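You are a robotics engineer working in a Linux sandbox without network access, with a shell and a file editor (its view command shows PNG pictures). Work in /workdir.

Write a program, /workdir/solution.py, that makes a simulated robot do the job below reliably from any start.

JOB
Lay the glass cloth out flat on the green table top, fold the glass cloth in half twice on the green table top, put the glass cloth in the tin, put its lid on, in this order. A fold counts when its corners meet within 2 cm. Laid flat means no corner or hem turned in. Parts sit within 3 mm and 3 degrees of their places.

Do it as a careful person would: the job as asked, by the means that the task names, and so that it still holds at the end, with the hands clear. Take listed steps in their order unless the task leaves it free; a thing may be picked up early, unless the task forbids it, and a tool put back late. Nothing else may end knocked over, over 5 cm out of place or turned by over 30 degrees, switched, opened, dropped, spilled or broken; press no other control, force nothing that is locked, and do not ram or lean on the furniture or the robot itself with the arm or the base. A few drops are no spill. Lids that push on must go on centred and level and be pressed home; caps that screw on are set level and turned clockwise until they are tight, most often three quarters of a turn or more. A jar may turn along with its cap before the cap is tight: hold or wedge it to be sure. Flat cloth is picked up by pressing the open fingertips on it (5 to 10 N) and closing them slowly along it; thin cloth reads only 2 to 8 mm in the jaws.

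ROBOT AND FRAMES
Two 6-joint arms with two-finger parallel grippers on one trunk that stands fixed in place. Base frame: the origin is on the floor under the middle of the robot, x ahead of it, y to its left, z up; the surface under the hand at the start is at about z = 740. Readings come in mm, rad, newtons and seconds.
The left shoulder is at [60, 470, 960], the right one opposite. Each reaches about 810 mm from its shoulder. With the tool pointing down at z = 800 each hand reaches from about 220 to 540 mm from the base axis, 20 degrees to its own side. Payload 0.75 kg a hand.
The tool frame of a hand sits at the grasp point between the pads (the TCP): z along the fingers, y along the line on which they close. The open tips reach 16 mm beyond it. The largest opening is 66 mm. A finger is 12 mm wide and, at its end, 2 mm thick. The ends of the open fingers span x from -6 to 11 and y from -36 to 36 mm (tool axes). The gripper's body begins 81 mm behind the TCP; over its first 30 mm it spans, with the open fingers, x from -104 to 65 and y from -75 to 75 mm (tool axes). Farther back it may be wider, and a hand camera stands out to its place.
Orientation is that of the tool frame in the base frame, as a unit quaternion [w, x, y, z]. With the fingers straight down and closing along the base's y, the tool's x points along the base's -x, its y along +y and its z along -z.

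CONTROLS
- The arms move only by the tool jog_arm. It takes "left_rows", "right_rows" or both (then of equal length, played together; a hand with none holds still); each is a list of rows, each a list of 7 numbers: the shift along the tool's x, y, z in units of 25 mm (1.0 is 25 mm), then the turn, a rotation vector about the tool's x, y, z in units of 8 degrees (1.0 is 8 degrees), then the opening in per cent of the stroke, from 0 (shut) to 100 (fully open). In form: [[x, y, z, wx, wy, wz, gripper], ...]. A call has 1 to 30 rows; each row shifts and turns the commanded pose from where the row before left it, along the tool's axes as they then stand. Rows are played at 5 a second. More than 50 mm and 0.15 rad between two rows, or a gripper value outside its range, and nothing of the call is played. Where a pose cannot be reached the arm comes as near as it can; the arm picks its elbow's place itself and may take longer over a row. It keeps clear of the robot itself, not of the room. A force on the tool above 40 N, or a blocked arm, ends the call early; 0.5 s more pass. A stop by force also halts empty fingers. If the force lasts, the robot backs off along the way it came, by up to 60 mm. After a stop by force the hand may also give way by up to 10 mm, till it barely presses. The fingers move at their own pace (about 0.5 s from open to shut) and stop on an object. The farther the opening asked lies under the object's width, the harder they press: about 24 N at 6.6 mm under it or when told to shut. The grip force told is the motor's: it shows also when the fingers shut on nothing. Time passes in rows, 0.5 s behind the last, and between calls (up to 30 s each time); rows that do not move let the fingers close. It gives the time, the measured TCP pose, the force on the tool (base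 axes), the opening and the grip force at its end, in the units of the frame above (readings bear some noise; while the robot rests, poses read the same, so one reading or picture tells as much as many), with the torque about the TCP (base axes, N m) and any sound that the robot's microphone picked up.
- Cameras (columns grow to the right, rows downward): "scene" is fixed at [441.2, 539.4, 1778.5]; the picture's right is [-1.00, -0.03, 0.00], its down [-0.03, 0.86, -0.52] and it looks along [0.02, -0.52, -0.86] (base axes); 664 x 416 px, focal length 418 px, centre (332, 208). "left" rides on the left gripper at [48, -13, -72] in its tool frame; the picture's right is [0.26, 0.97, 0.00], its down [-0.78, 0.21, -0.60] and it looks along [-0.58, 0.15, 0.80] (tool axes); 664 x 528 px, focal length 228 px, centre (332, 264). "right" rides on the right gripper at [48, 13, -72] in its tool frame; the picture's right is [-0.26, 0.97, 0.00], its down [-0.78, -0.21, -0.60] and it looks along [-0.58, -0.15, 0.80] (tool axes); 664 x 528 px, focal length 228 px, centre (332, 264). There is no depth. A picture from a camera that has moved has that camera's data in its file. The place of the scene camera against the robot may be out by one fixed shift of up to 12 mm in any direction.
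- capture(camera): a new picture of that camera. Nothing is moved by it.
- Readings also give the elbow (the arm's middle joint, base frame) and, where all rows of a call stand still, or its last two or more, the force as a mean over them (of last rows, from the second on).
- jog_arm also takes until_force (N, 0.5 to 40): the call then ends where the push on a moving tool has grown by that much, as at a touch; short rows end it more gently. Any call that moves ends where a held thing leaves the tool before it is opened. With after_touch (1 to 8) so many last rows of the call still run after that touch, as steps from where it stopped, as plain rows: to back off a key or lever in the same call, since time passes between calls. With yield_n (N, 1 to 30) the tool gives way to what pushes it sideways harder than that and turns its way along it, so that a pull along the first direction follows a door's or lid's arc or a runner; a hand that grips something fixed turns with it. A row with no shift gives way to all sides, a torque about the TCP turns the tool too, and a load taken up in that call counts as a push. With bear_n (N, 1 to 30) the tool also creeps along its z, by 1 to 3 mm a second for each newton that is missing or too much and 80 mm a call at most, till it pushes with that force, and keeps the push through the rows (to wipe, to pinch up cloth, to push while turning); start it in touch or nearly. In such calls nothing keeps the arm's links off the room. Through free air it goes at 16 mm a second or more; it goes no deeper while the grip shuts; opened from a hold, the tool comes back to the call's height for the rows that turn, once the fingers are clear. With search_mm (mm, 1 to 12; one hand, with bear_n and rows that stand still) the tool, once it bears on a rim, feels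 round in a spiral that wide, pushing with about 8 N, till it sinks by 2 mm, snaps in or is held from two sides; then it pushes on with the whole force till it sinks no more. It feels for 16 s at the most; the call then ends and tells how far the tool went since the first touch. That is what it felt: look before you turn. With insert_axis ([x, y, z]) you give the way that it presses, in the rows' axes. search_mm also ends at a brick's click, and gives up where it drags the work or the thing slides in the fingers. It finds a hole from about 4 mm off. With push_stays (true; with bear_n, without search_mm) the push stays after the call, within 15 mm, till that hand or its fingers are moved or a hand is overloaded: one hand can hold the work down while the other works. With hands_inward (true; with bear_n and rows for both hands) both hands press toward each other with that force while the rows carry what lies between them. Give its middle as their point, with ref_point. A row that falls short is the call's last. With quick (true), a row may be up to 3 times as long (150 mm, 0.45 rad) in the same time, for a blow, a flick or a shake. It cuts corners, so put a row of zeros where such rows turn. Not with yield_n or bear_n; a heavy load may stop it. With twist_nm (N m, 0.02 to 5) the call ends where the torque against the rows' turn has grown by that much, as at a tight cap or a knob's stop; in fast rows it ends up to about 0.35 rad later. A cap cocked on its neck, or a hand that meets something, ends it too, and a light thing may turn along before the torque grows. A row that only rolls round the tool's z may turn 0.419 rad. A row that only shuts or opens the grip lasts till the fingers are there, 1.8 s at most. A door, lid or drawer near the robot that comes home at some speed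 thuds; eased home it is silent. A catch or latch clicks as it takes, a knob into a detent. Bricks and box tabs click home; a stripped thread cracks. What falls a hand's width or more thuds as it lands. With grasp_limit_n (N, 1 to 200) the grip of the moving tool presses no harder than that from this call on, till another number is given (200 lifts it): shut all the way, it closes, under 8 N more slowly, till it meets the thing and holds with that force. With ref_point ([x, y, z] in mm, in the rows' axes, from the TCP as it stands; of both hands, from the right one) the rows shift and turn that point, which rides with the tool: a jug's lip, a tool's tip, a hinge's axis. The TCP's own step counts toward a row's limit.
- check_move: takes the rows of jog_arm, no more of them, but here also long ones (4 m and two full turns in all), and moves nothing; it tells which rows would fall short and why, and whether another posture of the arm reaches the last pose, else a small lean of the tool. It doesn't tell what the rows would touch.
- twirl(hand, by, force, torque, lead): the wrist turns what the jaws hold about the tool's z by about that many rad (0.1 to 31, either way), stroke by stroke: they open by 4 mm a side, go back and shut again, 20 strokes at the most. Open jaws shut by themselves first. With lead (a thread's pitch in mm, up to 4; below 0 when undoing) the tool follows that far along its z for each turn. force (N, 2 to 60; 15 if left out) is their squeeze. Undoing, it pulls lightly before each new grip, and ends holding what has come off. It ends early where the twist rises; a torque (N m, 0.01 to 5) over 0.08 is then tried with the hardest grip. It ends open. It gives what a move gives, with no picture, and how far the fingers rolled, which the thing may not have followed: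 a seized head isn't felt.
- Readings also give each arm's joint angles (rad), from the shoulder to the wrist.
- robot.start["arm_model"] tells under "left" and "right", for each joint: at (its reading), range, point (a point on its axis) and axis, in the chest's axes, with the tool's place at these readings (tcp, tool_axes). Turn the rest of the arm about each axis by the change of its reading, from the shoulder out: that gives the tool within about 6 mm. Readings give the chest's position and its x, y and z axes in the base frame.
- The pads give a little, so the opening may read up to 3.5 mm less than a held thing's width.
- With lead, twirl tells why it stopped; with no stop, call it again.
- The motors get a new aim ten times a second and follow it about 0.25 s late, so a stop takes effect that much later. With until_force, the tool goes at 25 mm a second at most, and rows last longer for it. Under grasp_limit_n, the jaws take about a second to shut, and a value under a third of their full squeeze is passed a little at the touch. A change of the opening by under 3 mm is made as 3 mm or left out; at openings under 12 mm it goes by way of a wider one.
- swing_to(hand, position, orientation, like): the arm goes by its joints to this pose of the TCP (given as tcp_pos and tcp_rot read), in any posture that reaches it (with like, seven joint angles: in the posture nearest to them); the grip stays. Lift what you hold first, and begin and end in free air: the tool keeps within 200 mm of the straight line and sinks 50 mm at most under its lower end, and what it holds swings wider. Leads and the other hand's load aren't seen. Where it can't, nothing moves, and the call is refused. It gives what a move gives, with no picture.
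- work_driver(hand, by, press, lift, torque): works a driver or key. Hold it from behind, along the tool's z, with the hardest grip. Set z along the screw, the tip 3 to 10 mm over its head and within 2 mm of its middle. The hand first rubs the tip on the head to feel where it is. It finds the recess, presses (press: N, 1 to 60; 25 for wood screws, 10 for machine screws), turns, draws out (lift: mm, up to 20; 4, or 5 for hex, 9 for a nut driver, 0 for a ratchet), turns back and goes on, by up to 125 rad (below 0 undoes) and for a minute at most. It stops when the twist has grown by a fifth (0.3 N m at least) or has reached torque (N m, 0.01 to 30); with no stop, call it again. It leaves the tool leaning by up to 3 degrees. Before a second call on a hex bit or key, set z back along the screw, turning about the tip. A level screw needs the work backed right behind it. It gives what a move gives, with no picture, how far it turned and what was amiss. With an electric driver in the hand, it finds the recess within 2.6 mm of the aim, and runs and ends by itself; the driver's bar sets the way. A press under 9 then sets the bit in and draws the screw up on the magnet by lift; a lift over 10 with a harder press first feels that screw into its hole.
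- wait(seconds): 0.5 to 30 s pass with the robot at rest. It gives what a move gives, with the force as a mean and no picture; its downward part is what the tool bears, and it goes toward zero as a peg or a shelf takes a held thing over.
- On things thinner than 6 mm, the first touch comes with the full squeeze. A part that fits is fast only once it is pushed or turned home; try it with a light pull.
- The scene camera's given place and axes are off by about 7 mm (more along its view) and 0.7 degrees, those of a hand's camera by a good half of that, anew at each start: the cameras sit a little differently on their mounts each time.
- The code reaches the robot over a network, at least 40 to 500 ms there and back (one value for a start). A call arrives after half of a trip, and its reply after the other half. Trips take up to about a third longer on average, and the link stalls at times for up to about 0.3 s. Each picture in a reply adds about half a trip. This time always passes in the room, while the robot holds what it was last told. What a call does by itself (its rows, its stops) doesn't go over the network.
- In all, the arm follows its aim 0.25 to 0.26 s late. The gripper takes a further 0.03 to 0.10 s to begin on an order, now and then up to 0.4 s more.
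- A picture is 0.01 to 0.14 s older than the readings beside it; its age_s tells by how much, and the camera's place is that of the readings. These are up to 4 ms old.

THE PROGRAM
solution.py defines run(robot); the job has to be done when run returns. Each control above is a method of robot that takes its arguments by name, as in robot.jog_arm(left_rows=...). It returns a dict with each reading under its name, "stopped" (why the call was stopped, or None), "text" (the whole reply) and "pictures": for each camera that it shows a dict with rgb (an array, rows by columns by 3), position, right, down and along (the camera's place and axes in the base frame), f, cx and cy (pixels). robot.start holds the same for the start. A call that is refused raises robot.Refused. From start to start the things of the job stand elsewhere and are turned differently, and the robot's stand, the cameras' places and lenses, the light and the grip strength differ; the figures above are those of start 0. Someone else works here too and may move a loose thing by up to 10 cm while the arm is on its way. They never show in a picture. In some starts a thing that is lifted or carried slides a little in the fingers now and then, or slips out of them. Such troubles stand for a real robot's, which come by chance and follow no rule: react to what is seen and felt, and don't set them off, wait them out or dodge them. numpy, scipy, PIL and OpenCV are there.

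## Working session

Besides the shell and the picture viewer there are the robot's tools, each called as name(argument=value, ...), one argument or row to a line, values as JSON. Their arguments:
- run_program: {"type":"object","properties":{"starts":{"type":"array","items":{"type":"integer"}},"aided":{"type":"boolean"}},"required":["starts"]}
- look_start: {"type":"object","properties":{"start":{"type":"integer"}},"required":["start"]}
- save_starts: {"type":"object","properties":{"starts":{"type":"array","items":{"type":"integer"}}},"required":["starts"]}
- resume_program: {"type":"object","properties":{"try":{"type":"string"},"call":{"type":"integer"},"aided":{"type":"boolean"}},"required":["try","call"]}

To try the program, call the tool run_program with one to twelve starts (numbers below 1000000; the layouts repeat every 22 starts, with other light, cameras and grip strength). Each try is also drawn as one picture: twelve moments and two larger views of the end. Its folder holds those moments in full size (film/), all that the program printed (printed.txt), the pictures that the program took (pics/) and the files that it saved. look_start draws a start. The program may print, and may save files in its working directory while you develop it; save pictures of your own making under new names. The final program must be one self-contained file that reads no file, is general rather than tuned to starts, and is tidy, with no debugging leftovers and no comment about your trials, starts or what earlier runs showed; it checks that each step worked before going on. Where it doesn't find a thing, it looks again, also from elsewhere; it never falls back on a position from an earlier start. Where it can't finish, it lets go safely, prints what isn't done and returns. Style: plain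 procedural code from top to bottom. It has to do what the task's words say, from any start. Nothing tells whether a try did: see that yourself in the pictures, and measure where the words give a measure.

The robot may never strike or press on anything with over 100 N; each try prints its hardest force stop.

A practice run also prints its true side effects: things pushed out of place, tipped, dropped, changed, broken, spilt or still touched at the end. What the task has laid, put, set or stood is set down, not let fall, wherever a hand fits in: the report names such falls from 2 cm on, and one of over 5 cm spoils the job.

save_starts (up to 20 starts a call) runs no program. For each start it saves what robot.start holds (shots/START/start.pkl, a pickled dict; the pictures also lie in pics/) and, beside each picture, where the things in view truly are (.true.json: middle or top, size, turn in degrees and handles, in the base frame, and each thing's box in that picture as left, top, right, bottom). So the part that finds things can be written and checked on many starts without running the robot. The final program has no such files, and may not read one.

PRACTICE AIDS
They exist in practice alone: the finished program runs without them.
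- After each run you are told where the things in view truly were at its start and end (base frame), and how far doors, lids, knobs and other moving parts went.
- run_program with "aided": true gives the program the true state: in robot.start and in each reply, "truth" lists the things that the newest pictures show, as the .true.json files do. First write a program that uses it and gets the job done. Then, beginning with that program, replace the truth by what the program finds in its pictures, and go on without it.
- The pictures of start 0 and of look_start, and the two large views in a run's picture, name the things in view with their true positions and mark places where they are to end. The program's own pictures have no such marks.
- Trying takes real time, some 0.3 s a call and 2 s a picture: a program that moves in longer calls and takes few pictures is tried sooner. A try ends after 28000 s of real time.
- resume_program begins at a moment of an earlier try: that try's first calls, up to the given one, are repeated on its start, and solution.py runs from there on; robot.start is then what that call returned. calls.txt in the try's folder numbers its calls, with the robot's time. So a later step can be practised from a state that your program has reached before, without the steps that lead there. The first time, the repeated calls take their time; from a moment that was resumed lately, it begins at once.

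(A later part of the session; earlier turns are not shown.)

```bash
cd /workdir; cat dev/parts/p3*; cat dev/parts/p6*; cat dev/parts/p9*
```

```text
# ---------------------------------------------------------------- seeing the cloth

def table_view(shots, centre, half, cell, z=TABLE + 2):
    """A plan of the table about centre, each cell from the picture that sees it best.

    It holds the cloth's outline in steps of 1 mm, counter-clockwise, for each point
    of it whether bare table is seen beside it, and how red the cloth is in each cell.
    """
    steps = np.arange(-half, half + cell / 2, cell)
    grid = np.dstack(np.meshgrid(centre[0] + steps, centre[1] + steps, [z]))
    best, share, red = np.zeros((3,) + grid.shape[:2])
    picture = np.zeros(grid.shape, np.uint8)  #D
    for shot in shots:
        pixels = (project(shot, grid) - 0.5).astype(np.float32)
        tinware = cv2.morphologyEx(shot["blue"].astype(np.uint8), cv2.MORPH_OPEN, np.ones((7, 7)))
        masks = shot["white"], shot["green"] | (tinware > 0)
        known = cv2.morphologyEx((masks[0] | masks[1]).astype(np.uint8), cv2.MORPH_OPEN, np.ones((3, 3)))
        white, green = (cv2.remap((mask * known).astype(np.float32), pixels, None, cv2.INTER_LINEAR)
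                        for mask in masks)
        ray = camera_pose(shot)[0] - grid
        merit = (white + green > 0.8) * ray[..., 2] ** 2 / np.linalg.norm(ray, axis=2) ** 3
        picture[(merit > best) | (best == 0)] = cv2.remap(shot["rgb"], pixels, None, cv2.INTER_LINEAR)[(merit > best) | (best == 0)]  #D
        share = np.where(merit > best, white / (white + green + 1e-6), share)
        red = np.where(merit > best, cv2.remap(shot["red"], pixels, None, cv2.INTER_LINEAR), red)
        best = np.maximum(best, merit)
    on_top = np.all((grid[..., :2] > state["top"][0] + 4) & (grid[..., :2] < state["top"][1] + 3), axis=2)
    view = {"origin": grid[0, 0, :2], "cell": cell, "known": (best > 0) & on_top, "outline": None}
    view["rgb"] = picture  #D
    cloth = (view["known"] & (share > 0.5)).astype(np.uint8)
    bare = (view["known"] & (share <= 0.5)).astype(np.uint8)
    view["cloth"], view["red"] = cloth.astype(float), cloth * red
    size = 2 * int(1 + 4 / cell) + 1
    cloth = cv2.morphologyEx(cloth, cv2.MORPH_CLOSE, np.ones((size, size))) & (1 - bare)
    blobs = outlines(cloth)
    if not blobs or cv2.contourArea(blobs[0]) * cell ** 2 < 400:
        return view
    ring = blobs[0][::-1]
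    seen = cv2.dilate(bare, np.ones((size + 4, size + 4)))[ring[:, 1], ring[:, 0]]
    ring = gaussian_filter1d(view["origin"] + cell * ring, 0.8, axis=0, mode="wrap")
    arc = np.r_[0, np.cumsum(np.linalg.norm(np.diff(ring, axis=0), axis=1))]
    even = np.arange(0.0, arc[-1])
    view["outline"] = np.c_[np.interp(even, arc, ring[:, 0]), np.interp(even, arc, ring[:, 1])]
    view["seen"] = np.interp(even, arc, seen) > 0.5
    moments = cv2.moments(view["outline"].astype(np.float32))
    view["area"] = moments["m00"]
    view["centre"] = np.array([moments["m10"], moments["m01"]]) / moments["m00"]
    return view


def opening_angles(outline, span):
    """The inner angle at each point of an outline, between the points span mm either side."""
    ahead = np.roll(outline, -span, axis=0) - outline
    behind = np.roll(outline, span, axis=0) - outline
    angles = (bearing(behind.T) - bearing(ahead.T)) % 360
    return angles, bearing(ahead.T) + angles / 2


def corners_of(view, widest=150):
    """The pointed places of the cloth's outline."""
    outline = view["outline"]
    if outline is None:
        return []
    fine, _ = opening_angles(outline, 14)
    middle, inward = opening_angles(outline, 30)
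    coarse, _ = opening_angles(outline, 60)
    pointed = (fine + middle) / 2
    corners = []
    for index in np.argsort(pointed):
        if pointed[index] > widest:
            break
        around = np.arange(index - 22, index + 23) % len(outline)
        if pointed[index] <= pointed[around].min() and view["seen"][around[10:-10]].mean() > 0.8:
            corners.append({"place": outline[index], "inward": inward[index], "index": index,
                            "angles": np.array([fine[index], middle[index], coarse[index]])})
    return corners


def redness(view, starts, inward):
    """How red the cloth is, on average, along a line from each of the starts toward that bearing."""
    points = starts[:, None] + np.arange(6.0, 56.0)[:, None] * direction(inward)
    cells = ((points - view["origin"]) / view["cell"]).T[::-1]
    red, cloth = (map_coordinates(view[key], cells, order=1).sum(axis=0) for key in ("red", "cloth"))
    return red / np.maximum(cloth, 20)


def rectangle(view, angle):
    """The corners of a rectangle of cloth whose far side lies toward about that bearing.

    They are the near left, near right, far right and far left one, each where two sides
    would meet. A corner tells how far the cloth falls short of it and how bent the side after it is.
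    """
    outline = view["outline"]
    angle += wrapped(cv2.minAreaRect(outline.astype(np.float32))[2] - angle, 90)
    ends = [np.argmax(outline @ direction(angle + turn)) for turn in (135, 225, 315, 45)]
    lines, bends = [], []
    for first, last in zip(ends, np.roll(ends, -1)):
        side = np.roll(outline, -first, axis=0)[:(last - first) % len(outline)]
        if len(side) < 60:
            return None
        side = side[len(side) // 7:-(len(side) // 7)]
        normal = np.linalg.svd(side - side.mean(axis=0), full_matrices=False)[2][1]
        lines.append(np.r_[normal, side.mean(axis=0) @ normal])
        bends.append(np.abs(side @ normal - lines[-1][2]).max())
    meeting = np.stack([np.roll(lines, 1, axis=0), lines], axis=1)
    if np.abs(np.linalg.det(meeting[..., :2])).min() < 0.7:
        return None
    places = np.linalg.solve(meeting[..., :2], meeting[..., 2:])[..., 0]
    ahead = np.roll(places, -1, axis=0) - places
    inward = unit(ahead) - np.roll(unit(ahead), 1, axis=0)
    return [{"place": place, "inward": bearing(way), "side": np.linalg.norm(side), "bend": bend,
             "missing": -cv2.pointPolygonTest(outline.astype(np.float32), place.tolist(), True)}
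            for place, way, side, bend in zip(places, inward, ahead, bends)]


# ---------------------------------------------------------------- folding

FOLD_END = 320.0
LEAN = 35.0
APEX = 545.0


def middle_spots(view, corners):
    """The spots at which the hands take the cloth on the line that halves it.

    That line runs beside a stripe, on the side toward the end whose hem is red.
    """
    near_left, near_right, far_right, far_left = (corner["place"] for corner in corners)
    left, right = (near_left + far_left) / 2, (near_right + far_right) / 2
    along = unit(far_left + far_right - near_left - near_right)
    across = bearing(along) + 90
    ends = [(near_right + 0.25 * (near_left - near_right), 1), (far_right + 0.25 * (far_left - far_right), -1)]
    near, far = (redness(view, end + way * np.arange(-2.0, 16.0)[:, None] * along, across).sum() for end, way in ends)
    note("ends", near, far)  #D
    stripe = along if near > far else -along
    return {"left": spot_at(left, across + 180, [across + 180], "sheet", care=5.0, stripe=stripe),
            "right": spot_at(right, across, [across], "sheet", care=5.0, stripe=stripe)}


def holding(centre, turn, span, z):
    """Tips for both hands holding a line of cloth, turned from crosswise by turn, z over the table."""
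    return {hand: at(np.add(centre, SIDE[hand] * span / 2 * direction(turn + 90)), TABLE + z) for hand in HANDS}


def held_line():
    """The middle between the hands, how far their line is turned from crosswise, and its length."""
    left, right = (aim_of(hand)[0][:2] for hand in HANDS)
    return (left + right) / 2, bearing(left - right) - 90, hands_apart()


def fold_in_half(spots):
    """Lift the cloth by its middle line until its halves hang together, and drag it out toward the robot.

    The hems come down at a shallow angle, so that they trail. Returns whether the cloth was pinched.
    """
    if not take(spots):
        return False
    middle, lie, span = held_line()
    true_cloth("taken", True); note("grips", [grip_width(hand) for hand in HANDS], span)  #D
    drop, end = CLOTH / 2 - 8, np.array([FOLD_END, state["middle"]])
    start = end + [300, 0]
    held = carry([holding(middle, lie, span, z) for z in (40, 120, drop + 42)], 120, upright=False)
    stations = [holding(middle + share * (start - middle), (1 - share) * lie, span, drop + 42) for share in (0.5, 1)]
    stations += [holding(end + share * (start - end), 0, span, z) for share, z in (
        (0.98, drop + 12), (0.7, drop - 9), (0.42, drop - 32), (0.18, 50), (0.07, 20), (0.02, 12), (0, 11))]
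    if held and carry(stations, 140, upright=False, lean=LEAN):
        let_go(HANDS, opening=STROKE)
    else:
        set_down()
    return True


def turn_strip(view):
    """Turn the strip, pressing on both its halves, until it points at the robot.

    Returns where its centre goes, or None if the hands can't do it.
    """
    goal = np.array([458.0, max(0.0, beside_tin() + 130) + 0.3 * min(state["middle"], 0)])
    choices = []
    for reach in (100, 80):
        for spine in (-90, 90) if goal[1] < 60 else (90, -90):
            turn, far = wrapped(spine - state["spine"]), "right" if spine < 0 else "left"
            outward = direction(-turn)
            if abs(turn) < 120:
                choices.append(({far: view["centre"] + reach * outward, OTHER[far]: view["centre"] - 125 * outward}, turn))
    return goal if slide(choices, view["centre"], goal - view["centre"]) else None


def end_spots(corners):
    """The spots at which the hands take the strip's near end; the fingers close along the strip."""
    near, far = (corners[0], corners[3]), (corners[1], corners[2])
    if near[0]["place"][0] > far[0]["place"][0]:
        near, far = far, near
    along = bearing(far[0]["place"] - near[0]["place"])
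    joined, free = (corner_spot(corner, along, kind, care=5.0) for corner, kind in zip(near, ("joined", "free")))
    return dict(zip(HANDS, sorted((joined, free), key=lambda spot: -spot["place"][1])))


def lies_bare(hand, spot):
    """Whether the table shows where the corner of a spot lay, so that no layer was left behind."""
    shot = snap(hand)
    points = spot["place"] + np.mgrid[8:27:2, 6:31:2].reshape(2, -1).T @ spot["edges"]
    pixels = project(shot, np.c_[points, np.full(len(points), TABLE)])
    white, green = (map_coordinates(shot[key].astype(float), pixels.T[::-1], order=0).mean() for key in ("white", "green"))
    note("bare?", hand, white, green)  #D
    return white < green


def lift_end(spots):
    """Pinch the strip's end and lift it. Unless both layers come up, it is put back. Returns whether they do."""
    if not take(spots):
        return False
    middle, lie, span = held_line()
    ends("taken", spots)  #D
    held = carry([holding(middle + 35 * direction(lie), lie, span, 60)], 80, upright=False)
    ends("lifted", spots)  #D
    if held and all(lies_bare(hand, spot) for hand, spot in spots.items() if spot["kind"] == "free"):
        return True
    carry([holding(middle - 8 * direction(lie), lie, span, 20)], 80, upright=False)
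    let_go(HANDS, TABLE + 5, 34)
    return False


def lower_corners(near):
    """By hand, the corners of the strip's end that lies about there, or None if its layers have parted."""
    view = table_view([snap(camera) for camera in HANDS + ("scene",)], near, 190, 1.0, TABLE + 3)
    draw("lower", view)  #D
    if view["outline"] is None:
        return None
    outline = view["outline"]
    left, right = (np.argmax(outline @ direction(180 - 45 * SIDE[hand])) for hand in HANDS)
    end = np.roll(outline, -left, axis=0)[:(right - left) % len(outline) + 1]
    lie, width = bearing(end[0] - end[-1]) - 90, distance(end[0], end[-1])
    bend = np.ptp(end @ direction(lie))
    note("lower", end[0], end[-1], lie, width, bend)  #D
    if abs(width - CLOTH / 2) > 25 or bend > 22:
        return None
    return {hand: {"place": place, "inward": lie - 45 * SIDE[hand]} for hand, place in zip(HANDS, end[[0, -1]])}


def over_corners(corners, spots, span, ahead, z):
    """Tips that hold the strip's end ahead of where its corners meet those given, z over the table."""
    across = unit(corners["left"]["place"] - corners["right"]["place"])
    free = next(hand for hand in HANDS if spots[hand]["kind"] == "free")
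    spot, lie = spots[free], bearing(across) - 90
    middle = corners[free]["place"] - SIDE[free] * (spot["inset"] + 2 + span / 2) * across
    return holding(middle + (ahead + (spot["opening"] + spot["margin"]) / 2 - 2) * direction(lie), lie, span, z)


def fold_again(spots):
    """Hang the lifted strip by its end, drag half of it onto the table and lay the held end on the other one.

    The table's edge wipes open what is turned under. Returns whether the ends were laid on each other.
    """
    (x, y), _, span = held_line()
    edge = state["top"][0, 0]
    way = [(x + 65, 210), (x + 95, 365), (edge - 36, 365), (edge - 36, 250), (edge + 110, 205), (APEX, 140)]
    held = carry([holding([x, y], 0, span, z) for x, z in way], 170, upright=False)
    ends("out", spots)  #D
    corners = held and lower_corners(np.array([APEX - 200, y]))
    if not corners or not carry([over_corners(corners, spots, span, ahead, z) for ahead, z in (
            (170, 150), (105, 138), (48, 98))], 100, upright=False):
        set_down()
        return False
    move({hand: (None, None, None) for hand in HANDS}, rest=1)
    ends("near", spots)  #D
    for hand in HANDS:
        corners[hand] = spot_below(hand, corner_spot(corners[hand], 0)) or corners[hand]
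    carry([over_corners(corners, spots, span, ahead, z) for ahead, z in ((14, 55), (4, 28))], 70, upright=False)
    move({hand: (None, None, None) for hand in HANDS}, rest=1)
    goals = over_corners(corners, spots, span, 0, 12)
    trail = np.mean([aim_of(hand)[0] - pose_of(hand)[0] for hand in HANDS], axis=0) * [1, 1, 0]
    move({hand: (goals[hand] + trail, None, None) for hand in HANDS}, speed=50, rest=1)
    ends("laid", spots); note("AIM", trail, [pose_of(hand)[0] - goals[hand] for hand in HANDS])  #D
    set_grip(HANDS, spots["left"]["opening"] - 12)
    ends("opened", spots)  #D
    draw_up(HANDS)
    ends("up", spots)  #D
    return True


def folded_corners(view):
    """The corners of the folded cloth, beginning with those of its spine, or None if its layers are astray.

    It is a rectangle of the right size only if its layers lie on each other.
    """
    if state["folds"] == 1:
        _, (length, width), angle = cv2.minAreaRect(view["outline"].astype(np.float32))
        state["spine"] += wrapped(angle + 90 * (length > width) - state["spine"], 180)
    corners = rectangle(view, state["spine"] + 180)
    note("folded?", corners and [np.array([c[k] for c in corners]) for k in ("side", "missing", "bend")])  #D
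    if corners and all(-32 < corner["side"] - side < 22 and corner["missing"] < 24
                       for corner, side in zip(corners, (CLOTH / state["folds"], CLOTH / 2) * 2)):
        state["spine"] = bearing(corners[0]["place"] - corners[1]["place"]) + 90
        return corners
    return None

# ---------------------------------------------------------------- the job

STEPS = ("laying the cloth flat", "folding it twice", "putting it in the tin", "putting the lid on")
ROUNDS = 24


def begin(robot):
    start = robot.start
    state.clear()
    state.update({"robot": robot, "readings": start, "sightings": [], "table colour": {}, "adrift": set(),
                  "pinched": {}, "failed": [], "misses": 0, "hung": 0, "pulls": 0, "lays": 0, "done": 0,
                  "folds": 0, "spine": 0.0,
                  "offsets": {camera: np.zeros(6) for camera in ("scene",) + HANDS},
                  "mount": {hand: np.zeros(3) for hand in HANDS},
                  "mounts seen": {hand: [] for hand in HANDS}})
    state["shoulder"] = {hand: np.add(start["chest position"], start["arm_model"][hand]["point"][1])
                         for hand in HANDS}
    state["aim"] = {hand: read_pose(hand) for hand in HANDS}
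    state["opening"] = {hand: 100.0 for hand in HANDS}
    for hand in HANDS:
        prepare(hand, start["pictures"][hand])


def lay_fold_and_stow():
    """Look at the cloth and do what comes next for it, until it lies folded in the tin."""
    generator = np.random.default_rng(0)
    centre, spreads, leeway, tries = None, 0, 0, 0
    for _ in range(ROUNDS):
        view = survey(centre)
        note("ROUND", state["folds"], spreads, "area", view["area"] / CLOTH ** 2); draw("round", view); pairs("NOW"); dump_state("r%d" % _); out_of_time()  #D
        folded = state["folds"] and folded_corners(view)
        flat = lies_flat(view, leeway) and middle_spots(view, rectangle(view, 0))
        if folded and state["folds"] == 2:
            state["done"] = 2
            measure_tin(state["tin"])
            facing, centre = runway()
            turn = wrapped(facing + 180 - state["spine"])
            if distance(view["centre"], centre) > 30 or abs(turn) > 12:
                slide(either_hand(view["centre"], turn), view["centre"], centre - view["centre"])
            elif draw_into_tin(spine_spot(folded)) and lies_in_tin():
                return
        elif folded and tries < 4:
            spots, centre, tries = end_spots(folded), view["centre"], tries + 1
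            if abs(wrapped(state["spine"] - 90, 180)) > 20 or not plan_pinch(spots):
                centre = turn_strip(view)
            elif lift_end(spots) and fold_again(spots):
                centre = np.array([APEX - 170, centre[1]])
                state.update(folds=2, spine=0.0)
        elif flat and plan_pinch(flat):
            centre, state["done"], tries = view["centre"], 1, 0
            if fold_in_half(flat):
                centre = np.array([FOLD_END + CLOTH / 4, state["middle"]])
                state.update(folds=1, spine=180.0)
        else:
            leeway = min(leeway + 4 * lies_flat(view, 12), 10)
            centre = spread(view, lambda: generator.normal(0, 0.7 * spreads))
            spreads, state["done"] = min(spreads + 1, 6), 0
    raise Unfinished("the cloth does not come to lie as it should")


def let_go_safely():
    """Lower what the hands still hold until it rests, and open them."""
    for hand in HANDS:
        if state["opening"][hand] == 0:
            rest = KNOB_TOP - 22 if holds_knob(hand) else TABLE + 10
            move({hand: (at(aim_of(hand)[0], rest), None, None)}, speed=100, until_force=20)
            set_grip([hand], STROKE)
            move({hand: (aim_of(hand)[0] + 80 * UP, None, None)})


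def run(robot):
    begin(robot)
    try:
        make_room()
        lay_fold_and_stow()
        state["done"] = 3
        put_lid_on()
    except (Unfinished, robot.Refused) as trouble:
        print("Not done: %s (%s)." % (", ".join(STEPS[state["done"]:]), trouble))
        note("UNFINISHED", trouble)  #D
        let_go_safely()
    park(HANDS)
    pairs("FINAL"); true_thing("tin"); true_thing("tin lid")  #D
```

```bash
cd /workdir; sed -n 1,300p dev/parts/p5.py
```

```text
# ---------------------------------------------------------------- handling the cloth

NEAR_HEM = 258.0
CARRYING_ANGLES = np.mgrid[-120:121:10, -40:81:5, -40:41:10].reshape(3, -1)
CARRYING_AXES = tool_axes(*CARRYING_ANGLES)
# By what is pinched: its layers, the opening, how far inside the edge the outer fingertip and the
# fingers' middle come down at least, by how many degrees the outer finger dips, and how much standing upright counts.
PINCHES = {"corner": (1, 32.0, -3.0, 9.0, 0.0, 1.0), "top": (2, 32.0, 9.0, 14.0, 0.0, 1.0),
           "sheet": (1, 43.0, 0.0, 12.0, 0.0, 1.0), "pad": (4, 42.0, -10.0, 0.0, 0.0, 1.0),
           "free": (2, 44.0, -11.0, 14.0, 2.0, 8.0), "joined": (2, 44.0, -11.0, 12.0, 0.0, 1.0)}


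def survey(centre=None):
    """Look at the whole cloth with both hands; returns its plan."""
    for attempt in range(4):
        if centre is None:
            if attempt:
                park(HANDS)
            view = table_view([snap("scene")], state["top"].mean(axis=0), 510, 3.0)
            if view["outline"] is None or view["area"] < 0.08 * CLOTH ** 2:
                continue
            centre = view["centre"]
        travel({hand: viewpoint(hand, at(centre + [0, SIDE[hand] * 125], TABLE), 370,
                                heading=-SIDE[hand] * 90, low=15) for hand in HANDS})
        view = table_view([snap(camera) for camera in HANDS + ("scene",)], centre, 330, 1.5)
        true_cloth("survey")  #D
        if view["outline"] is None or view["area"] < 0.12 * CLOTH ** 2:
            centre = None
        elif np.linalg.norm(view["centre"] - centre) > 70 and attempt < 3:
            centre = view["centre"]
        else:
            return view
    raise Unfinished("the cloth is nowhere to be seen")


def spot_at(place, inward, edges, kind, care=1.0, **more):
    """How to pinch the cloth at a place on its outline, inside the edges that have these inward bearings.

    The fingers close along the last edge; care tells how much that matters.
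    """
    how = zip(("layers", "opening", "margin", "inset", "dip", "upright"), PINCHES[kind])
    return dict(how, place=place, inward=inward, edges=np.array([direction(edge) for edge in edges]),
                heading=edges[-1], kind=kind, care=care, **more)


def corner_spot(corner, toward, kind="corner", **options):
    """A spot in a corner, with the fingers closing along that edge which runs nearer to the bearing toward."""
    inward = corner["inward"]
    turn = np.copysign(45, wrapped(toward - inward))
    return dict(corner, **spot_at(corner["place"], inward, [inward + turn, inward - turn], kind, **options))


def hem_spots(left, right, **options):
    """The spots at which the hands take a hem by its corners."""
    run = bearing(left["place"] - right["place"])
    return {"left": corner_spot(left, run + 180, **options), "right": corner_spot(right, run, **options)}


def pinch_place(spot, axes=None):
    """The place between the open fingertips."""
    closing = direction(spot["heading"] + 90 if axes is None else bearing(axes[:, 1]))
    insets = np.maximum(spot["margin"] + spot["opening"] / 2 * np.abs(spot["edges"] @ closing), spot["inset"])
    return spot["place"] + insets @ spot["edges"]


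def plan_pinch(spots):
    """The tool axes with which the hands can pinch their spots together and their cost, or None."""
    turn, tilt = (grid.ravel() for grid in np.meshgrid(np.arange(-180, 180, 5), np.arange(-20, 41, 4)))
    tips, ways = {}, {}
    for hand, spot in spots.items():
        tips[hand] = at(pinch_place(spot), TABLE)
        heading = spot["heading"] + turn
        costs = (spot["upright"] * (tilt ** 2 / 30 + 0.3 * np.abs(tilt))
                 + spot["care"] * np.abs(wrapped(turn, 180))
                 + 0.15 * np.maximum(np.abs(wrapped(heading - azimuth(hand, tips[hand]))) - 75, 0))
        roll = spot["dip"] * spot["edges"][0] @ direction(heading + 90)
        ways[hand] = postures(hand, tips[hand], tool_axes(heading, tilt, roll), costs, 12)
    return keep_apart(tips, ways)


def over(spot, axes):
    return at(pinch_place(spot, axes), TABLE + 75) - at(axes[:, 2], 0) * 60, axes, STROKE


def hover_over(spots):
    """Bring the open hands over their spots. Returns the axes in which they are to pinch, or None."""
    axes, _ = plan_pinch(spots) or (None, None)
    arrived = axes and travel({hand: over(spots[hand], axes[hand]) for hand in spots}, height=865.0)
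    return axes if arrived else None


def to_middle_line(view, spot, place):
    """The step along a spot's edge from a place on it to the cloth's middle line, which runs beside a stripe.

    It is nil for spots that are not meant to lie on that line.
    """
    if "stripe" not in spot:
        return np.zeros(2)
    steps = np.arange(-21, 21.1, 0.5)[:, None] * spot["stripe"]
    profile = gaussian_filter1d(redness(view, place + STRIPE / 2 * spot["stripe"] + steps, spot["inward"]), 5)
    note("stripe", steps[np.argmax(profile)] @ spot["stripe"], 100 * profile.max(), 100 * np.median(profile))  #D
    return steps[np.argmax(profile)] * (profile.max() > np.median(profile) + 0.02)


def spot_below(hand, spot):
    """Find the corner or edge of a spot again from close by. Returns the spot as seen, or None."""
    view, inward = table_view([snap(hand)], spot["place"], 110, 0.7), direction(spot["inward"])
    costs = [(distance(c["place"], spot["place"]) + 0.3 * c["angles"][:2].mean()
              + 0.3 * abs(wrapped(c["inward"] - spot["inward"])), k, c)
             for k, c in enumerate(corners_of(view, widest=160))
             if distance(c["place"], spot["place"]) < 40 and abs(wrapped(c["inward"] - spot["inward"])) < 60]
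    draw("hover" + hand[0], view, [spot["place"]], [(c["place"], c["place"] + 20 * direction(c["inward"])) for _, _, c in sorted(costs)[:1]])  #D
    note("corner", hand, spot["place"], costs and min(costs)[2])  #D
    if costs and len(spot["edges"]) == 2:
        return dict(spot, place=min(costs)[2]["place"])
    if view["outline"] is None or not view["seen"].any():
        return None
    offsets = view["outline"][view["seen"]] - spot["place"]
    nearest = offsets[np.argmin(np.linalg.norm(offsets, axis=1))]
    place = spot["place"] + nearest @ inward * inward
    return dict(spot, place=place + to_middle_line(view, spot, place)) if np.linalg.norm(nearest) < 18 else None


def holds_cloth(hand):
    return 0.35 < grip_width(hand) < 14


def upward_force(hand):
    return state["readings"].get(hand + "_mean force", state["readings"][hand + "_force"])[2]


def press(places, floor=TABLE):
    """Lower the fingertips from just over a floor until they push on it.

    An arm gives way both up and outward, so its aim sinks and draws in alike.
    """
    free = {hand: upward_force(hand) for hand in places}
    out = {hand: place - state["shoulder"][hand][:2] for hand, place in places.items()}
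    spring = {hand: (np.linalg.norm(out[hand]) / 430) ** 2 for hand in places}
    depths = {hand: 5 * spring[hand] - 1 for hand in places}
    for _ in range(6):
        move({hand: (at(places[hand] - 0.6 * (depths[hand] + 2) * unit(out[hand]), floor - depths[hand]), None, None)
              for hand in places}, speed=50, rest=3)
        weak = [hand for hand in places if upward_force(hand) - free[hand] < 5]
        note("pressed", {hand: (pose_of(hand)[0] - at(place, TABLE), upward_force(hand) - free[hand]) for hand, place in places.items()})  #D
        if not weak:
            break
        depths.update({hand: depths[hand] + 2 + 2 * spring[hand] for hand in weak})


def close_slowly(spots):
    """Close the fingers a little with each row, so that the cloth rises between them.

    A hand moves meanwhile so that its inner finger stays put and the outer one pushes the edge.
    Returns by how much.
    """
    tips, drift = {hand: aim_of(hand)[0] for hand in spots}, {}
    for hand, spot in spots.items():
        closing = at(direction(bearing(aim_of(hand)[1][:, 1])), 0)
        drift[hand] = (spot["opening"] / 2 - 2) * (closing[:2] @ spot["edges"][0]) * closing - UP
    for _ in range(2):
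        if follow({hand: [(tips[hand] + share * drift[hand], None, min(spot["opening"] * (1 - share) + 24 * share, state["opening"][hand] * STROKE / 100))
                          for share in (0.2, 0.4, 0.6, 0.8, 1.0)] for hand, spot in spots.items()}):
            break
    move({hand: (None, None, 14) for hand in spots})
    set_grip(spots, 0)
    return drift


def press_on(spots, axes):
    """Press the open fingertips on the cloth at spots. Returns the places that the hands aim at for it.

    A first descent shows how far the arms trail; the second comes the same way and allows for it.
    """
    def descend(places, **options):
        follow({hand: [(at(place + 9 * direction(azimuth(hand, place) + 90), TABLE + 42),
                        axes[hand], spots[hand]["opening"]), (at(place, TABLE + 24), None, None),
                       (at(place, TABLE + 11 + 2 * spots[hand]["layers"]), None, None)]
                for hand, place in places.items()}, speed=130, **options)

    aims = {hand: pinch_place(spot, axes[hand]) for hand, spot in spots.items()}
    descend(aims)
    places = {hand: 2 * aim - pose_of(hand)[0][:2] for hand, aim in aims.items()}
    astray = dict(places)
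    for _ in range(4):
        descend(astray, rest=3)
        note("landing", {hand: pose_of(hand)[0] - at(aim, TABLE) for hand, aim in aims.items()})  #D
        press(astray, TABLE + 4 * any(spots[hand]["layers"] > 1 for hand in astray))
        for hand in list(astray):
            spot, shot = spots[hand], snap(hand)
            tip = pose_of(hand)[0][:2]
            miss = to_middle_line(table_view([shot], tip, 70, 0.7), spot, tip - spot["inset"] * spot["edges"][-1])
            if np.linalg.norm(miss) < 2.6:
                del astray[hand]
            else:
                astray[hand] = places[hand] = places[hand] + 0.8 * miss
        if not astray:
            break
    return places


def pinch(spots, places):
    """Close the fingers that press on spots, and lift the pleats a little."""
    state["pinched"].update({hand: pose_of(hand) for hand in spots})
    drift = close_slowly(spots)
    note("closed", {hand: (pose_of(hand)[0] - at(place, TABLE), grip_width(hand)) for hand, place in places.items()})  #D
    move({hand: (at(place + drift[hand][:2], TABLE + 14), None, None) for hand, place in places.items()}, speed=60, rest=3)
    note("lifted", [grip_width(hand) for hand in places])  #D


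def take(spots):
    """Look closely at spots, note where they are seen and pinch them. Returns whether all are held."""
    def failed_at(hands):
        state["failed"] += [spots[hand]["place"] for hand in hands]
        state["misses"] += 1
        return False

    axes = hover_over(spots)
    seen = {hand: axes and spot_below(hand, spot) for hand, spot in spots.items()}
    if not all(seen.values()):
        return failed_at(hand for hand in spots if not seen[hand])
    if not all(within_reach(hand, at(pinch_place(spot, axes[hand]), TABLE), axes[hand])
               for hand, spot in seen.items()):
        axes = hover_over(seen)
        if not axes:
            return failed_at(spots)
    spots.update(seen)
    pinch(spots, press_on(spots, axes))
    for _ in range(2):
        empty = [hand for hand in spots if not holds_cloth(hand)]
        if not empty:
            break
        note("EMPTY", empty)  #D
        move({hand: over(spots[hand], axes[hand]) for hand in empty})
        for hand in empty:
            spot = spot_below(hand, spots[hand]) or spots[hand]
            spots[hand] = dict(spot, opening=min(spot["opening"] + 6, STROKE), inset=spot["inset"] + 4)
        again = {hand: spots[hand] for hand in empty}
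        pinch(again, press_on(again, axes))
    empty = [hand for hand in spots if not holds_cloth(hand)]
    if empty:
        let_go(spots)
        return failed_at(empty)
    state["failed"], state["misses"] = [], 0
    return True


def draw_up(hands, floor=TABLE):
    """Raise the open fingers out of the cloth, and part the hands if they are close."""
    tips = {hand: at(aim_of(hand)[0], floor + 90) for hand in hands}
    room = {hand: 40 * unit(tips[hand] - tips.get(OTHER[hand], tips[hand])) for hand in hands}
    follow({hand: [(drawn_in(hand, tip, aim_of(hand)[1]), None, None)
                   for tip in (tips[hand] - 40 * UP, tips[hand] + room[hand] * (hands_apart() < 220))]
            for hand in hands}, speed=150)


def let_go(hands, floor=TABLE, opening=42):
    """Open the fingers just over a floor and draw them up."""
    move({hand: (at(aim_of(hand)[0], floor + 4 + 17 * abs(aim_of(hand)[1][2, 1])), None, None)
          for hand in hands}, speed=100)
    set_grip(hands, opening)
    draw_up(hands, floor)


def sweep_out():
    """Let go of a hem and brush its corners outward."""
    tips = {hand: aim_of(hand)[0][:2] for hand in HANDS}
    move({hand: (at(tips[hand], TABLE + 3), None, None) for hand in HANDS}, speed=100)
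    set_grip(HANDS, 24)
    move({hand: (at(tips[hand] + 38 * unit(tips[hand] - tips[OTHER[hand]]), TABLE + 8), None, None)
          for hand in HANDS}, speed=70)
    draw_up(HANDS)


def ways_to_slide(hand, start, pivot, shift, turn, floor):
    """The ways (tips, axes, cost) in which a hand can turn what it presses at start about pivot and shift it."""
    shares = np.linspace(0, 1, 7)
    tips = np.array([at(pivot + share ** 2 * shift + about_z(share * turn)[:2, :2] @ (start - pivot), floor)
                     for share in shares])
    for askew in range(-60, 61, 20):
        headings = azimuth(hand, tips[3]) + askew + (shares - 0.5) * turn
        tilts = [least_tilt(hand, tip, heading, margin=8) for tip, heading in zip(tips, headings)]
        if None not in tilts:
            yield tips, tool_axes(headings, tilts), max(tilts) + 0.1 * abs(askew)


def plan_slide(starts, *motion):
    """The cheapest ways by hand in which the hands slide the cloth without touching each other, or None."""
    pairings = product(*(ways_to_slide(hand, start, *motion) for hand, start in starts.items()))
    for ways in sorted(pairings, key=lambda ways: sum(cost for *_, cost in ways)):
        poses = {hand: list(zip(tips, axes)) for hand, (tips, axes, _) in zip(starts, ways)}
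        balls = [[arm_balls(hand, *pose) for pose in poses[hand]] for hand in poses]
        if len(balls) == 1 or min(map(gap_between, *balls)) > 28:
            return poses
    return None


def slide(choices, pivot, shift, floor=TABLE):
    """Press the open fingertips on the cloth, then turn it about pivot and shift it on the floor.
```

```bash
cd /workdir; sed -n 300,600p dev/parts/p5.py
```

```text
    """Press the open fingertips on the cloth, then turn it about pivot and shift it on the floor.

    Of the choices (places by hand, turn) the first that the hands can follow is taken. Returns whether there is one.
    """
    for starts, turn in choices:
        ways = plan_slide(starts, pivot, shift, turn, floor)
        if not ways:
            continue
        note("slide", starts, turn)  #D
        goals = {hand: (way[0][0] + 90 * UP, way[0][1], 60) for hand, way in ways.items()}
        travel({hand: goals.get(hand, parking(hand)) for hand in HANDS})
        move({hand: (at(start, floor + 24), None, None) for hand, start in starts.items()}, speed=100, rest=3)
        press(starts, floor + 4)
        follow({hand: [(tip + aim_of(hand)[0] - way[0][0], axes, None) for tip, axes in way]
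                for hand, way in ways.items()}, speed=70, rest=1)
        draw_up(starts, floor)
        state["spine"] += turn
        return True
    return False


def either_hand(place, turn=0.0):
    """The choices for sliding the cloth with one hand: the nearer hand and the whole turn first."""
    return [({hand: place}, share * turn) for share in (1.0, 0.5, 0.0)
            for hand in sorted(HANDS, key=lambda hand: -SIDE[hand] * place[1])]


def plan_carry(stations, start=None, upright=True, lean=0.0):
    """Paths through stations (tips by hand) that twist the held cloth least, and their cost.

    The hands stand upright if they can, or else keep the tilt of their pinch; their fingers lean away
    from the robot by lean. Stations out of reach are left out; the cost is then endless.
    """
    def run_of(tips):
        return bearing(tips["left"] - tips["right"]) if len(tips) == 2 else 0.0

    poses = dict(start or {hand: aim_of(hand) for hand in stations[0]})
    paths, total = {hand: [] for hand in poses}, 0.0
    first_run = run_of({hand: tip for hand, (tip, _) in poses.items()})
    grip = {hand: heading_of(axes) - first_run for hand, (_, axes) in poses.items()}
    tilts = {hand: 0.0 if upright else bearing(-state["pinched"][hand][1][2, ::-2]) for hand in poses}
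    for tips in stations:
        height = min(tip[2] for tip in tips.values()) - TABLE
        leaning = cv2.Rodrigues(-np.radians(lean) * at(direction(run_of(tips)), 0))[0]
        ways, weights = {}, [0.35 if upright else 2.5, 0, 0.25 if height > 45 else 2.0]
        for hand, (last_tip, last_axes) in poses.items():
            wanted = grip[hand] + run_of(tips)
            candidates = leaning @ about_z(wanted) @ CARRYING_AXES
            costs = (0.4 * angle_between(candidates, leaning @ tool_axes(wanted, tilts[hand]))
                     + weights @ np.abs(CARRYING_ANGLES) + 0.25 * angle_between(candidates, last_axes))
            unwinding = np.abs(wrist_roll(hand, tips[hand], candidates) - wrist_roll(hand, last_tip, last_axes))
            ways[hand] = postures(hand, tips[hand], candidates, np.where(unwinding < 130, costs, np.inf))
        plan = keep_apart(tips, ways)
        total += plan[1] if plan else np.inf
        if plan:
            for hand in poses:
                poses[hand] = tips[hand], plan[0][hand]
                paths[hand].append((*poses[hand], None))
    return paths, total


def carry(stations, speed, **options):
    """Take the held cloth through stations. Returns whether it is still held."""
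    paths, _ = plan_carry(stations, **options)
    if all(paths.values()):
        follow(paths, speed)
    return all(holds_cloth(hand) for hand in paths)


def dragging(ends, back, drop, floor=TABLE):
    """Stations on which cloth that hangs down by drop is dragged out from ends + back to ends."""
    return [{hand: at(end[:2] + share * np.asarray(back), floor + 7 + rise * drop)
             for hand, end in ends.items()} for share, rise in
            ((1.0, 1.11), (0.98, 1.02), (0.75, 0.82), (0.5, 0.55), (0.25, 0.24), (0.1, 0.07), (0.03, 0.01), (0, 0))]


def abreast(x, z, span):
    """Tips for both hands holding a hem crosswise, z over the table."""
    return {hand: np.array([x, state["middle"] + SIDE[hand] * span / 2, TABLE + z]) for hand in HANDS}


def hands_apart():
    return np.linalg.norm(pose_of("left")[0] - pose_of("right")[0])


# ---------------------------------------------------------------- laying it flat

def lies_flat(view, leeway):
    """Whether the cloth is a full square with straight hems and all its corners out, give or take leeway."""
    corners = view["area"] > 0.9 * CLOTH ** 2 and rectangle(view, 0)
    note("flat?", corners and [np.array([c[k] for c in corners]) for k in ("side", "missing", "bend")])  #D
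    return (bool(corners) and view["area"] > (1.015 - 0.004 * leeway) * CLOTH ** 2
            and all(corner["side"] > CLOTH - 5 - leeway and corner["missing"] < 11 + leeway
                    and corner["bend"] < 7 + leeway for corner in corners))


def bluntness(corner):
    return np.maximum(corner["angles"] - 95, 0).mean()


def failures_at(corner):
    """A cost for each time that pinching has failed there."""
    return 20 * sum(distance(corner["place"], place) < 25 for place in state["failed"])


def likely_hems(view, luck):
    """The pairs of corners that most likely end one hem, the best first.

    In a heap the corners nearest the robot lie free. After the cloth has been laid,
    the corners that hung down (far: 1, near: -1) are truer than those that were held.
    Folded cloth has them across from its spine, where only the top layer is to be taken.
    """
    corners, around = corners_of(view), len(view["outline"])
    heaped = view["area"] < 0.45 * CLOTH ** 2
    for corner in corners:
        offset = corner["place"] - view["centre"]
        trailing = -offset @ direction(state["spine"]) if state["folds"] else offset[0] * (state["hung"] or -heaped)
        corner["doubt"] = luck() + failures_at(corner) + (
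            0.5 * bluntness(corner) - 0.4 * trailing if heaped or state["folds"] else bluntness(corner) - 0.025 * trailing)
    options = []
    for left in corners:
        for right in corners:
            gap = left["place"] - right["place"]
            apart = abs(wrapped(left["index"] - right["index"], around)) / around
            askew = abs(wrapped(bearing(gap) - 90))
            if 60 < np.linalg.norm(gap) < CLOTH + 25 and askew < 115:
                options.append((left["doubt"] + right["doubt"] + 0.2 * askew
                                + 200 * max(abs(apart - 0.24) - 0.06, 0),
                                hem_spots(left, right, kind="top" if state["folds"] else "corner", care=0.3 if heaped else 1.0)))
    options.sort(key=lambda option: option[0])
    note("options", [(o[0], o[1]["left"]["place"], o[1]["right"]["place"]) for o in options[:3]])  #D
    draw("survey", view, [c["place"] for c in corners], [(o[1]["left"]["place"], o[1]["right"]["place"]) for o in options[:1]])  #D
    return [hem for _, hem in options[:5]]


def length_of(hem):
    return np.linalg.norm(hem["left"]["place"] - hem["right"]["place"])


def pull_corner(pulls):
    """Do the cheapest of the pulls (cost, corner, where to) that a hand can."""
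    for _, corner, end in sorted(pulls, key=lambda pull: pull[0] + failures_at(pull[1])):
        if (end[0] < NEAR_HEM + 55 or square_distance(end, state["tin"]) < TIN_HALF + 35
                or square_distance(end, state["lid"]) < LID_HALF + 25):
            continue
        spot, stations = corner_spot(corner, corner["inward"], care=0.1), [at(end, TABLE + 20)]
        for hand in sorted(HANDS, key=lambda hand: -SIDE[hand] * (corner["place"][1] + end[1])):
            plan = plan_pinch({hand: spot})
            if plan and plan_carry([{hand: stations[0]}], {hand: over(spot, plan[0][hand])[:2]})[1] < np.inf:
                note("pull", hand, corner["place"], end)  #D
                park([OTHER[hand]])
                if take({hand: spot}):
                    carry([{hand: tip} for tip in [aim_of(hand)[0] + 35 * UP] + stations], 120)
                    let_go([hand])
                return
    state["misses"] += 1


def part_corners(view, hem):
    """Draw one end of a hem away from the other, so that there is room for both hands."""
    pulls = []
    for hand, corner in hem.items():
        for angle in range(0, 360, 20):
            for length in (90, 130):
                end = corner["place"] + length * direction(angle)
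                gain = (np.linalg.norm(end - hem[OTHER[hand]]["place"])
                        + 0.3 * np.linalg.norm(end - view["centre"]))
                remote = np.linalg.norm(end - [360.0, state["middle"] / 2])
                pulls.append((bluntness(corner) - gain + 0.3 * remote, corner, end))
    pull_corner(pulls)


def fetch_cloth(view, luck):
    """Draw the cloth by one corner toward where both hands reach it."""
    way = np.array([410.0, state["middle"] / 2]) - view["centre"]
    way = way if np.linalg.norm(way) > 40 else 90 * direction(180 + 10 * luck())
    pull_corner([(0.3 * bluntness(corner) - (corner["place"] - view["centre"]) @ unit(way) + luck(),
                  corner, np.maximum(corner["place"] + way + 25 * unit(way), [NEAR_HEM + 60, -np.inf]))
                 for corner in corners_of(view, widest=165)])


def stretch_hem():
    """Lift the cloth clear of the table and part the hands until its hem is just taut.

    Returns how far apart they are then, or None if the cloth slips out.
    """
    tips = {hand: aim_of(hand)[0] for hand in HANDS}
    span = min(hands_apart() - 8, CLOTH - 75)
    middle = (tips["left"] + tips["right"]) / 2
    lifted = {hand: middle + span / 2 * unit(tips[hand] - middle) + 80 * UP for hand in HANDS}
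    held = carry([lifted, abreast(440, 200, span), abreast(440, 400, span)], 220)
    while held and span < CLOTH + 40:
        span += 24 if span < CLOTH - 100 else 12
        held = carry([abreast(440, 400, span)], 120)
        note("span", span, hands_apart(), span - hands_apart())  #D
        if held and span - hands_apart() > 14:
            return hands_apart() + 2
    return span if held else None


def over_the_edge(end, span):
    """Stations on which the hanging cloth dips between table and stand and is drawn out to end.

    The table's edge wipes open what is turned under.
    """
    edge = state["top"][0, 0]
    return [abreast(x, z, span) for x, z in ((edge - 36, 365), (edge - 36, 250), (edge + 110, 205),
                                             (edge + 220, 100), (end - 45, 24), (end - 12, 10), (end, 7))]


def lay_out(span, inward):
    """Drag the hanging cloth onto the table and let go: away from the robot if that is asked for and can be done.

    Returns about where its centre lies.
    """
    ways = [] if inward else [over_the_edge(x, span) for x in (610, 595, 580)]
    ways += [dragging(abreast(NEAR_HEM + 10, 0, span), [x - NEAR_HEM - 10, 0], CLOTH - 10)
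             for x in range(700, 400, -20)]
    stations = next((way for way in ways if plan_carry([way[0], way[-1]])[1] < 260), ways[-1])
    start, end = stations[0]["left"][0], stations[-1]["left"][0]
    state["hung"] = 1 if start > end else -1
    note("lay", start, end)  #D
    if not carry(stations[:1], 200):
        return set_down()
    if carry(stations[1:], 200):
        sweep_out()
    else:
        let_go(HANDS)
    return np.array([end + np.clip(start - end, -CLOTH, CLOTH) / 2, state["middle"]])


def set_down():
    """After a slip, put back what a hand has barely lifted, or drag it out so that its corners come to show."""
    note("SLIPPED", {hand: (pose_of(hand)[0], grip_width(hand)) for hand in HANDS})  #D
    holding = [hand for hand in HANDS if holds_cloth(hand)]
    if len(holding) != 1:
        return let_go(holding) if holding else None
    hand, empty = holding[0], OTHER[holding[0]]
    tip, axes = aim_of(empty)
    move({empty: (drawn_in(empty, tip + [0, 60 * SIDE[empty], 60], axes), None, STROKE)})
    if aim_of(hand)[0][2] < TABLE + 170:
        carry([{hand: at(state["pinched"][hand][0], TABLE + 20)}], 120)
    else:
        park([empty])
        end = {hand: np.array([NEAR_HEM + 45, state["middle"] + 20 * SIDE[hand]])}
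        carry(dragging(end, [330, 0], 1.25 * CLOTH), 200)
    let_go([hand])


def turn_cloth(view, turn):
    """Turn the cloth about its centre, and draw that to the middle of the table."""
    note("TURN", view["centre"], turn)  #D
    on_cloth = view["outline"][np.argmin(distance(view["outline"], view["centre"]))]
    if cv2.pointPolygonTest(view["outline"].astype(np.float32), view["centre"].tolist(), False) > 0:
        on_cloth = view["centre"]
    slide(either_hand(on_cloth, turn), on_cloth, [420.0, max(state["middle"], beside_tin() + 245)] - view["centre"])


def spread(view, luck):
    """One step toward a flat cloth: hang it by a hem and drag it out, or draw it to where that can be done.

    Returns about where it lies then, or None.
    """
    hems, centre = likely_hems(view, luck), view["centre"]
    hem = next((hem for hem in hems if plan_pinch(hem)), None)
    opened, may_pull = view["area"] > 0.6 * CLOTH ** 2, state["pulls"] < 2
    state["pulls"] += 1
    if state["misses"] > 1:
        turn_cloth(view, 45)
        centre, state["misses"] = None, 0
    elif hems and length_of(hems[0]) < 150 and abs(centre[1] - state["middle"] / 2) < 170 and may_pull:
        part_corners(view, hems[0])
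        state["folds"] = 0
    elif opened and hems and hem is not hems[0] and may_pull:
        turn_cloth(view, wrapped(180 - bearing((hems[0]["left"]["place"] + hems[0]["right"]["place"]) / 2 - centre)))
        centre, state["hung"] = None, -1
    elif hem is None or hem is not hems[0] and may_pull:
        fetch_cloth(view, luck)
        centre, state["hung"], state["folds"] = None, 0, 0
    elif take(hem):
        run = hem["left"]["place"] - hem["right"]["place"]
        inward = not opened or (centre - hem["right"]["place"]) @ [run[1], -run[0]] > 0
        inward = inward and not (state["hung"] > 0 and view["area"] > 0.93 * CLOTH ** 2 and state["lays"] > 1)
        state["lays"], state["pulls"], state["folds"], span = state["lays"] + 1, 0, 0, stretch_hem()
        centre = lay_out(span, inward) if span else set_down()
    return centre
```

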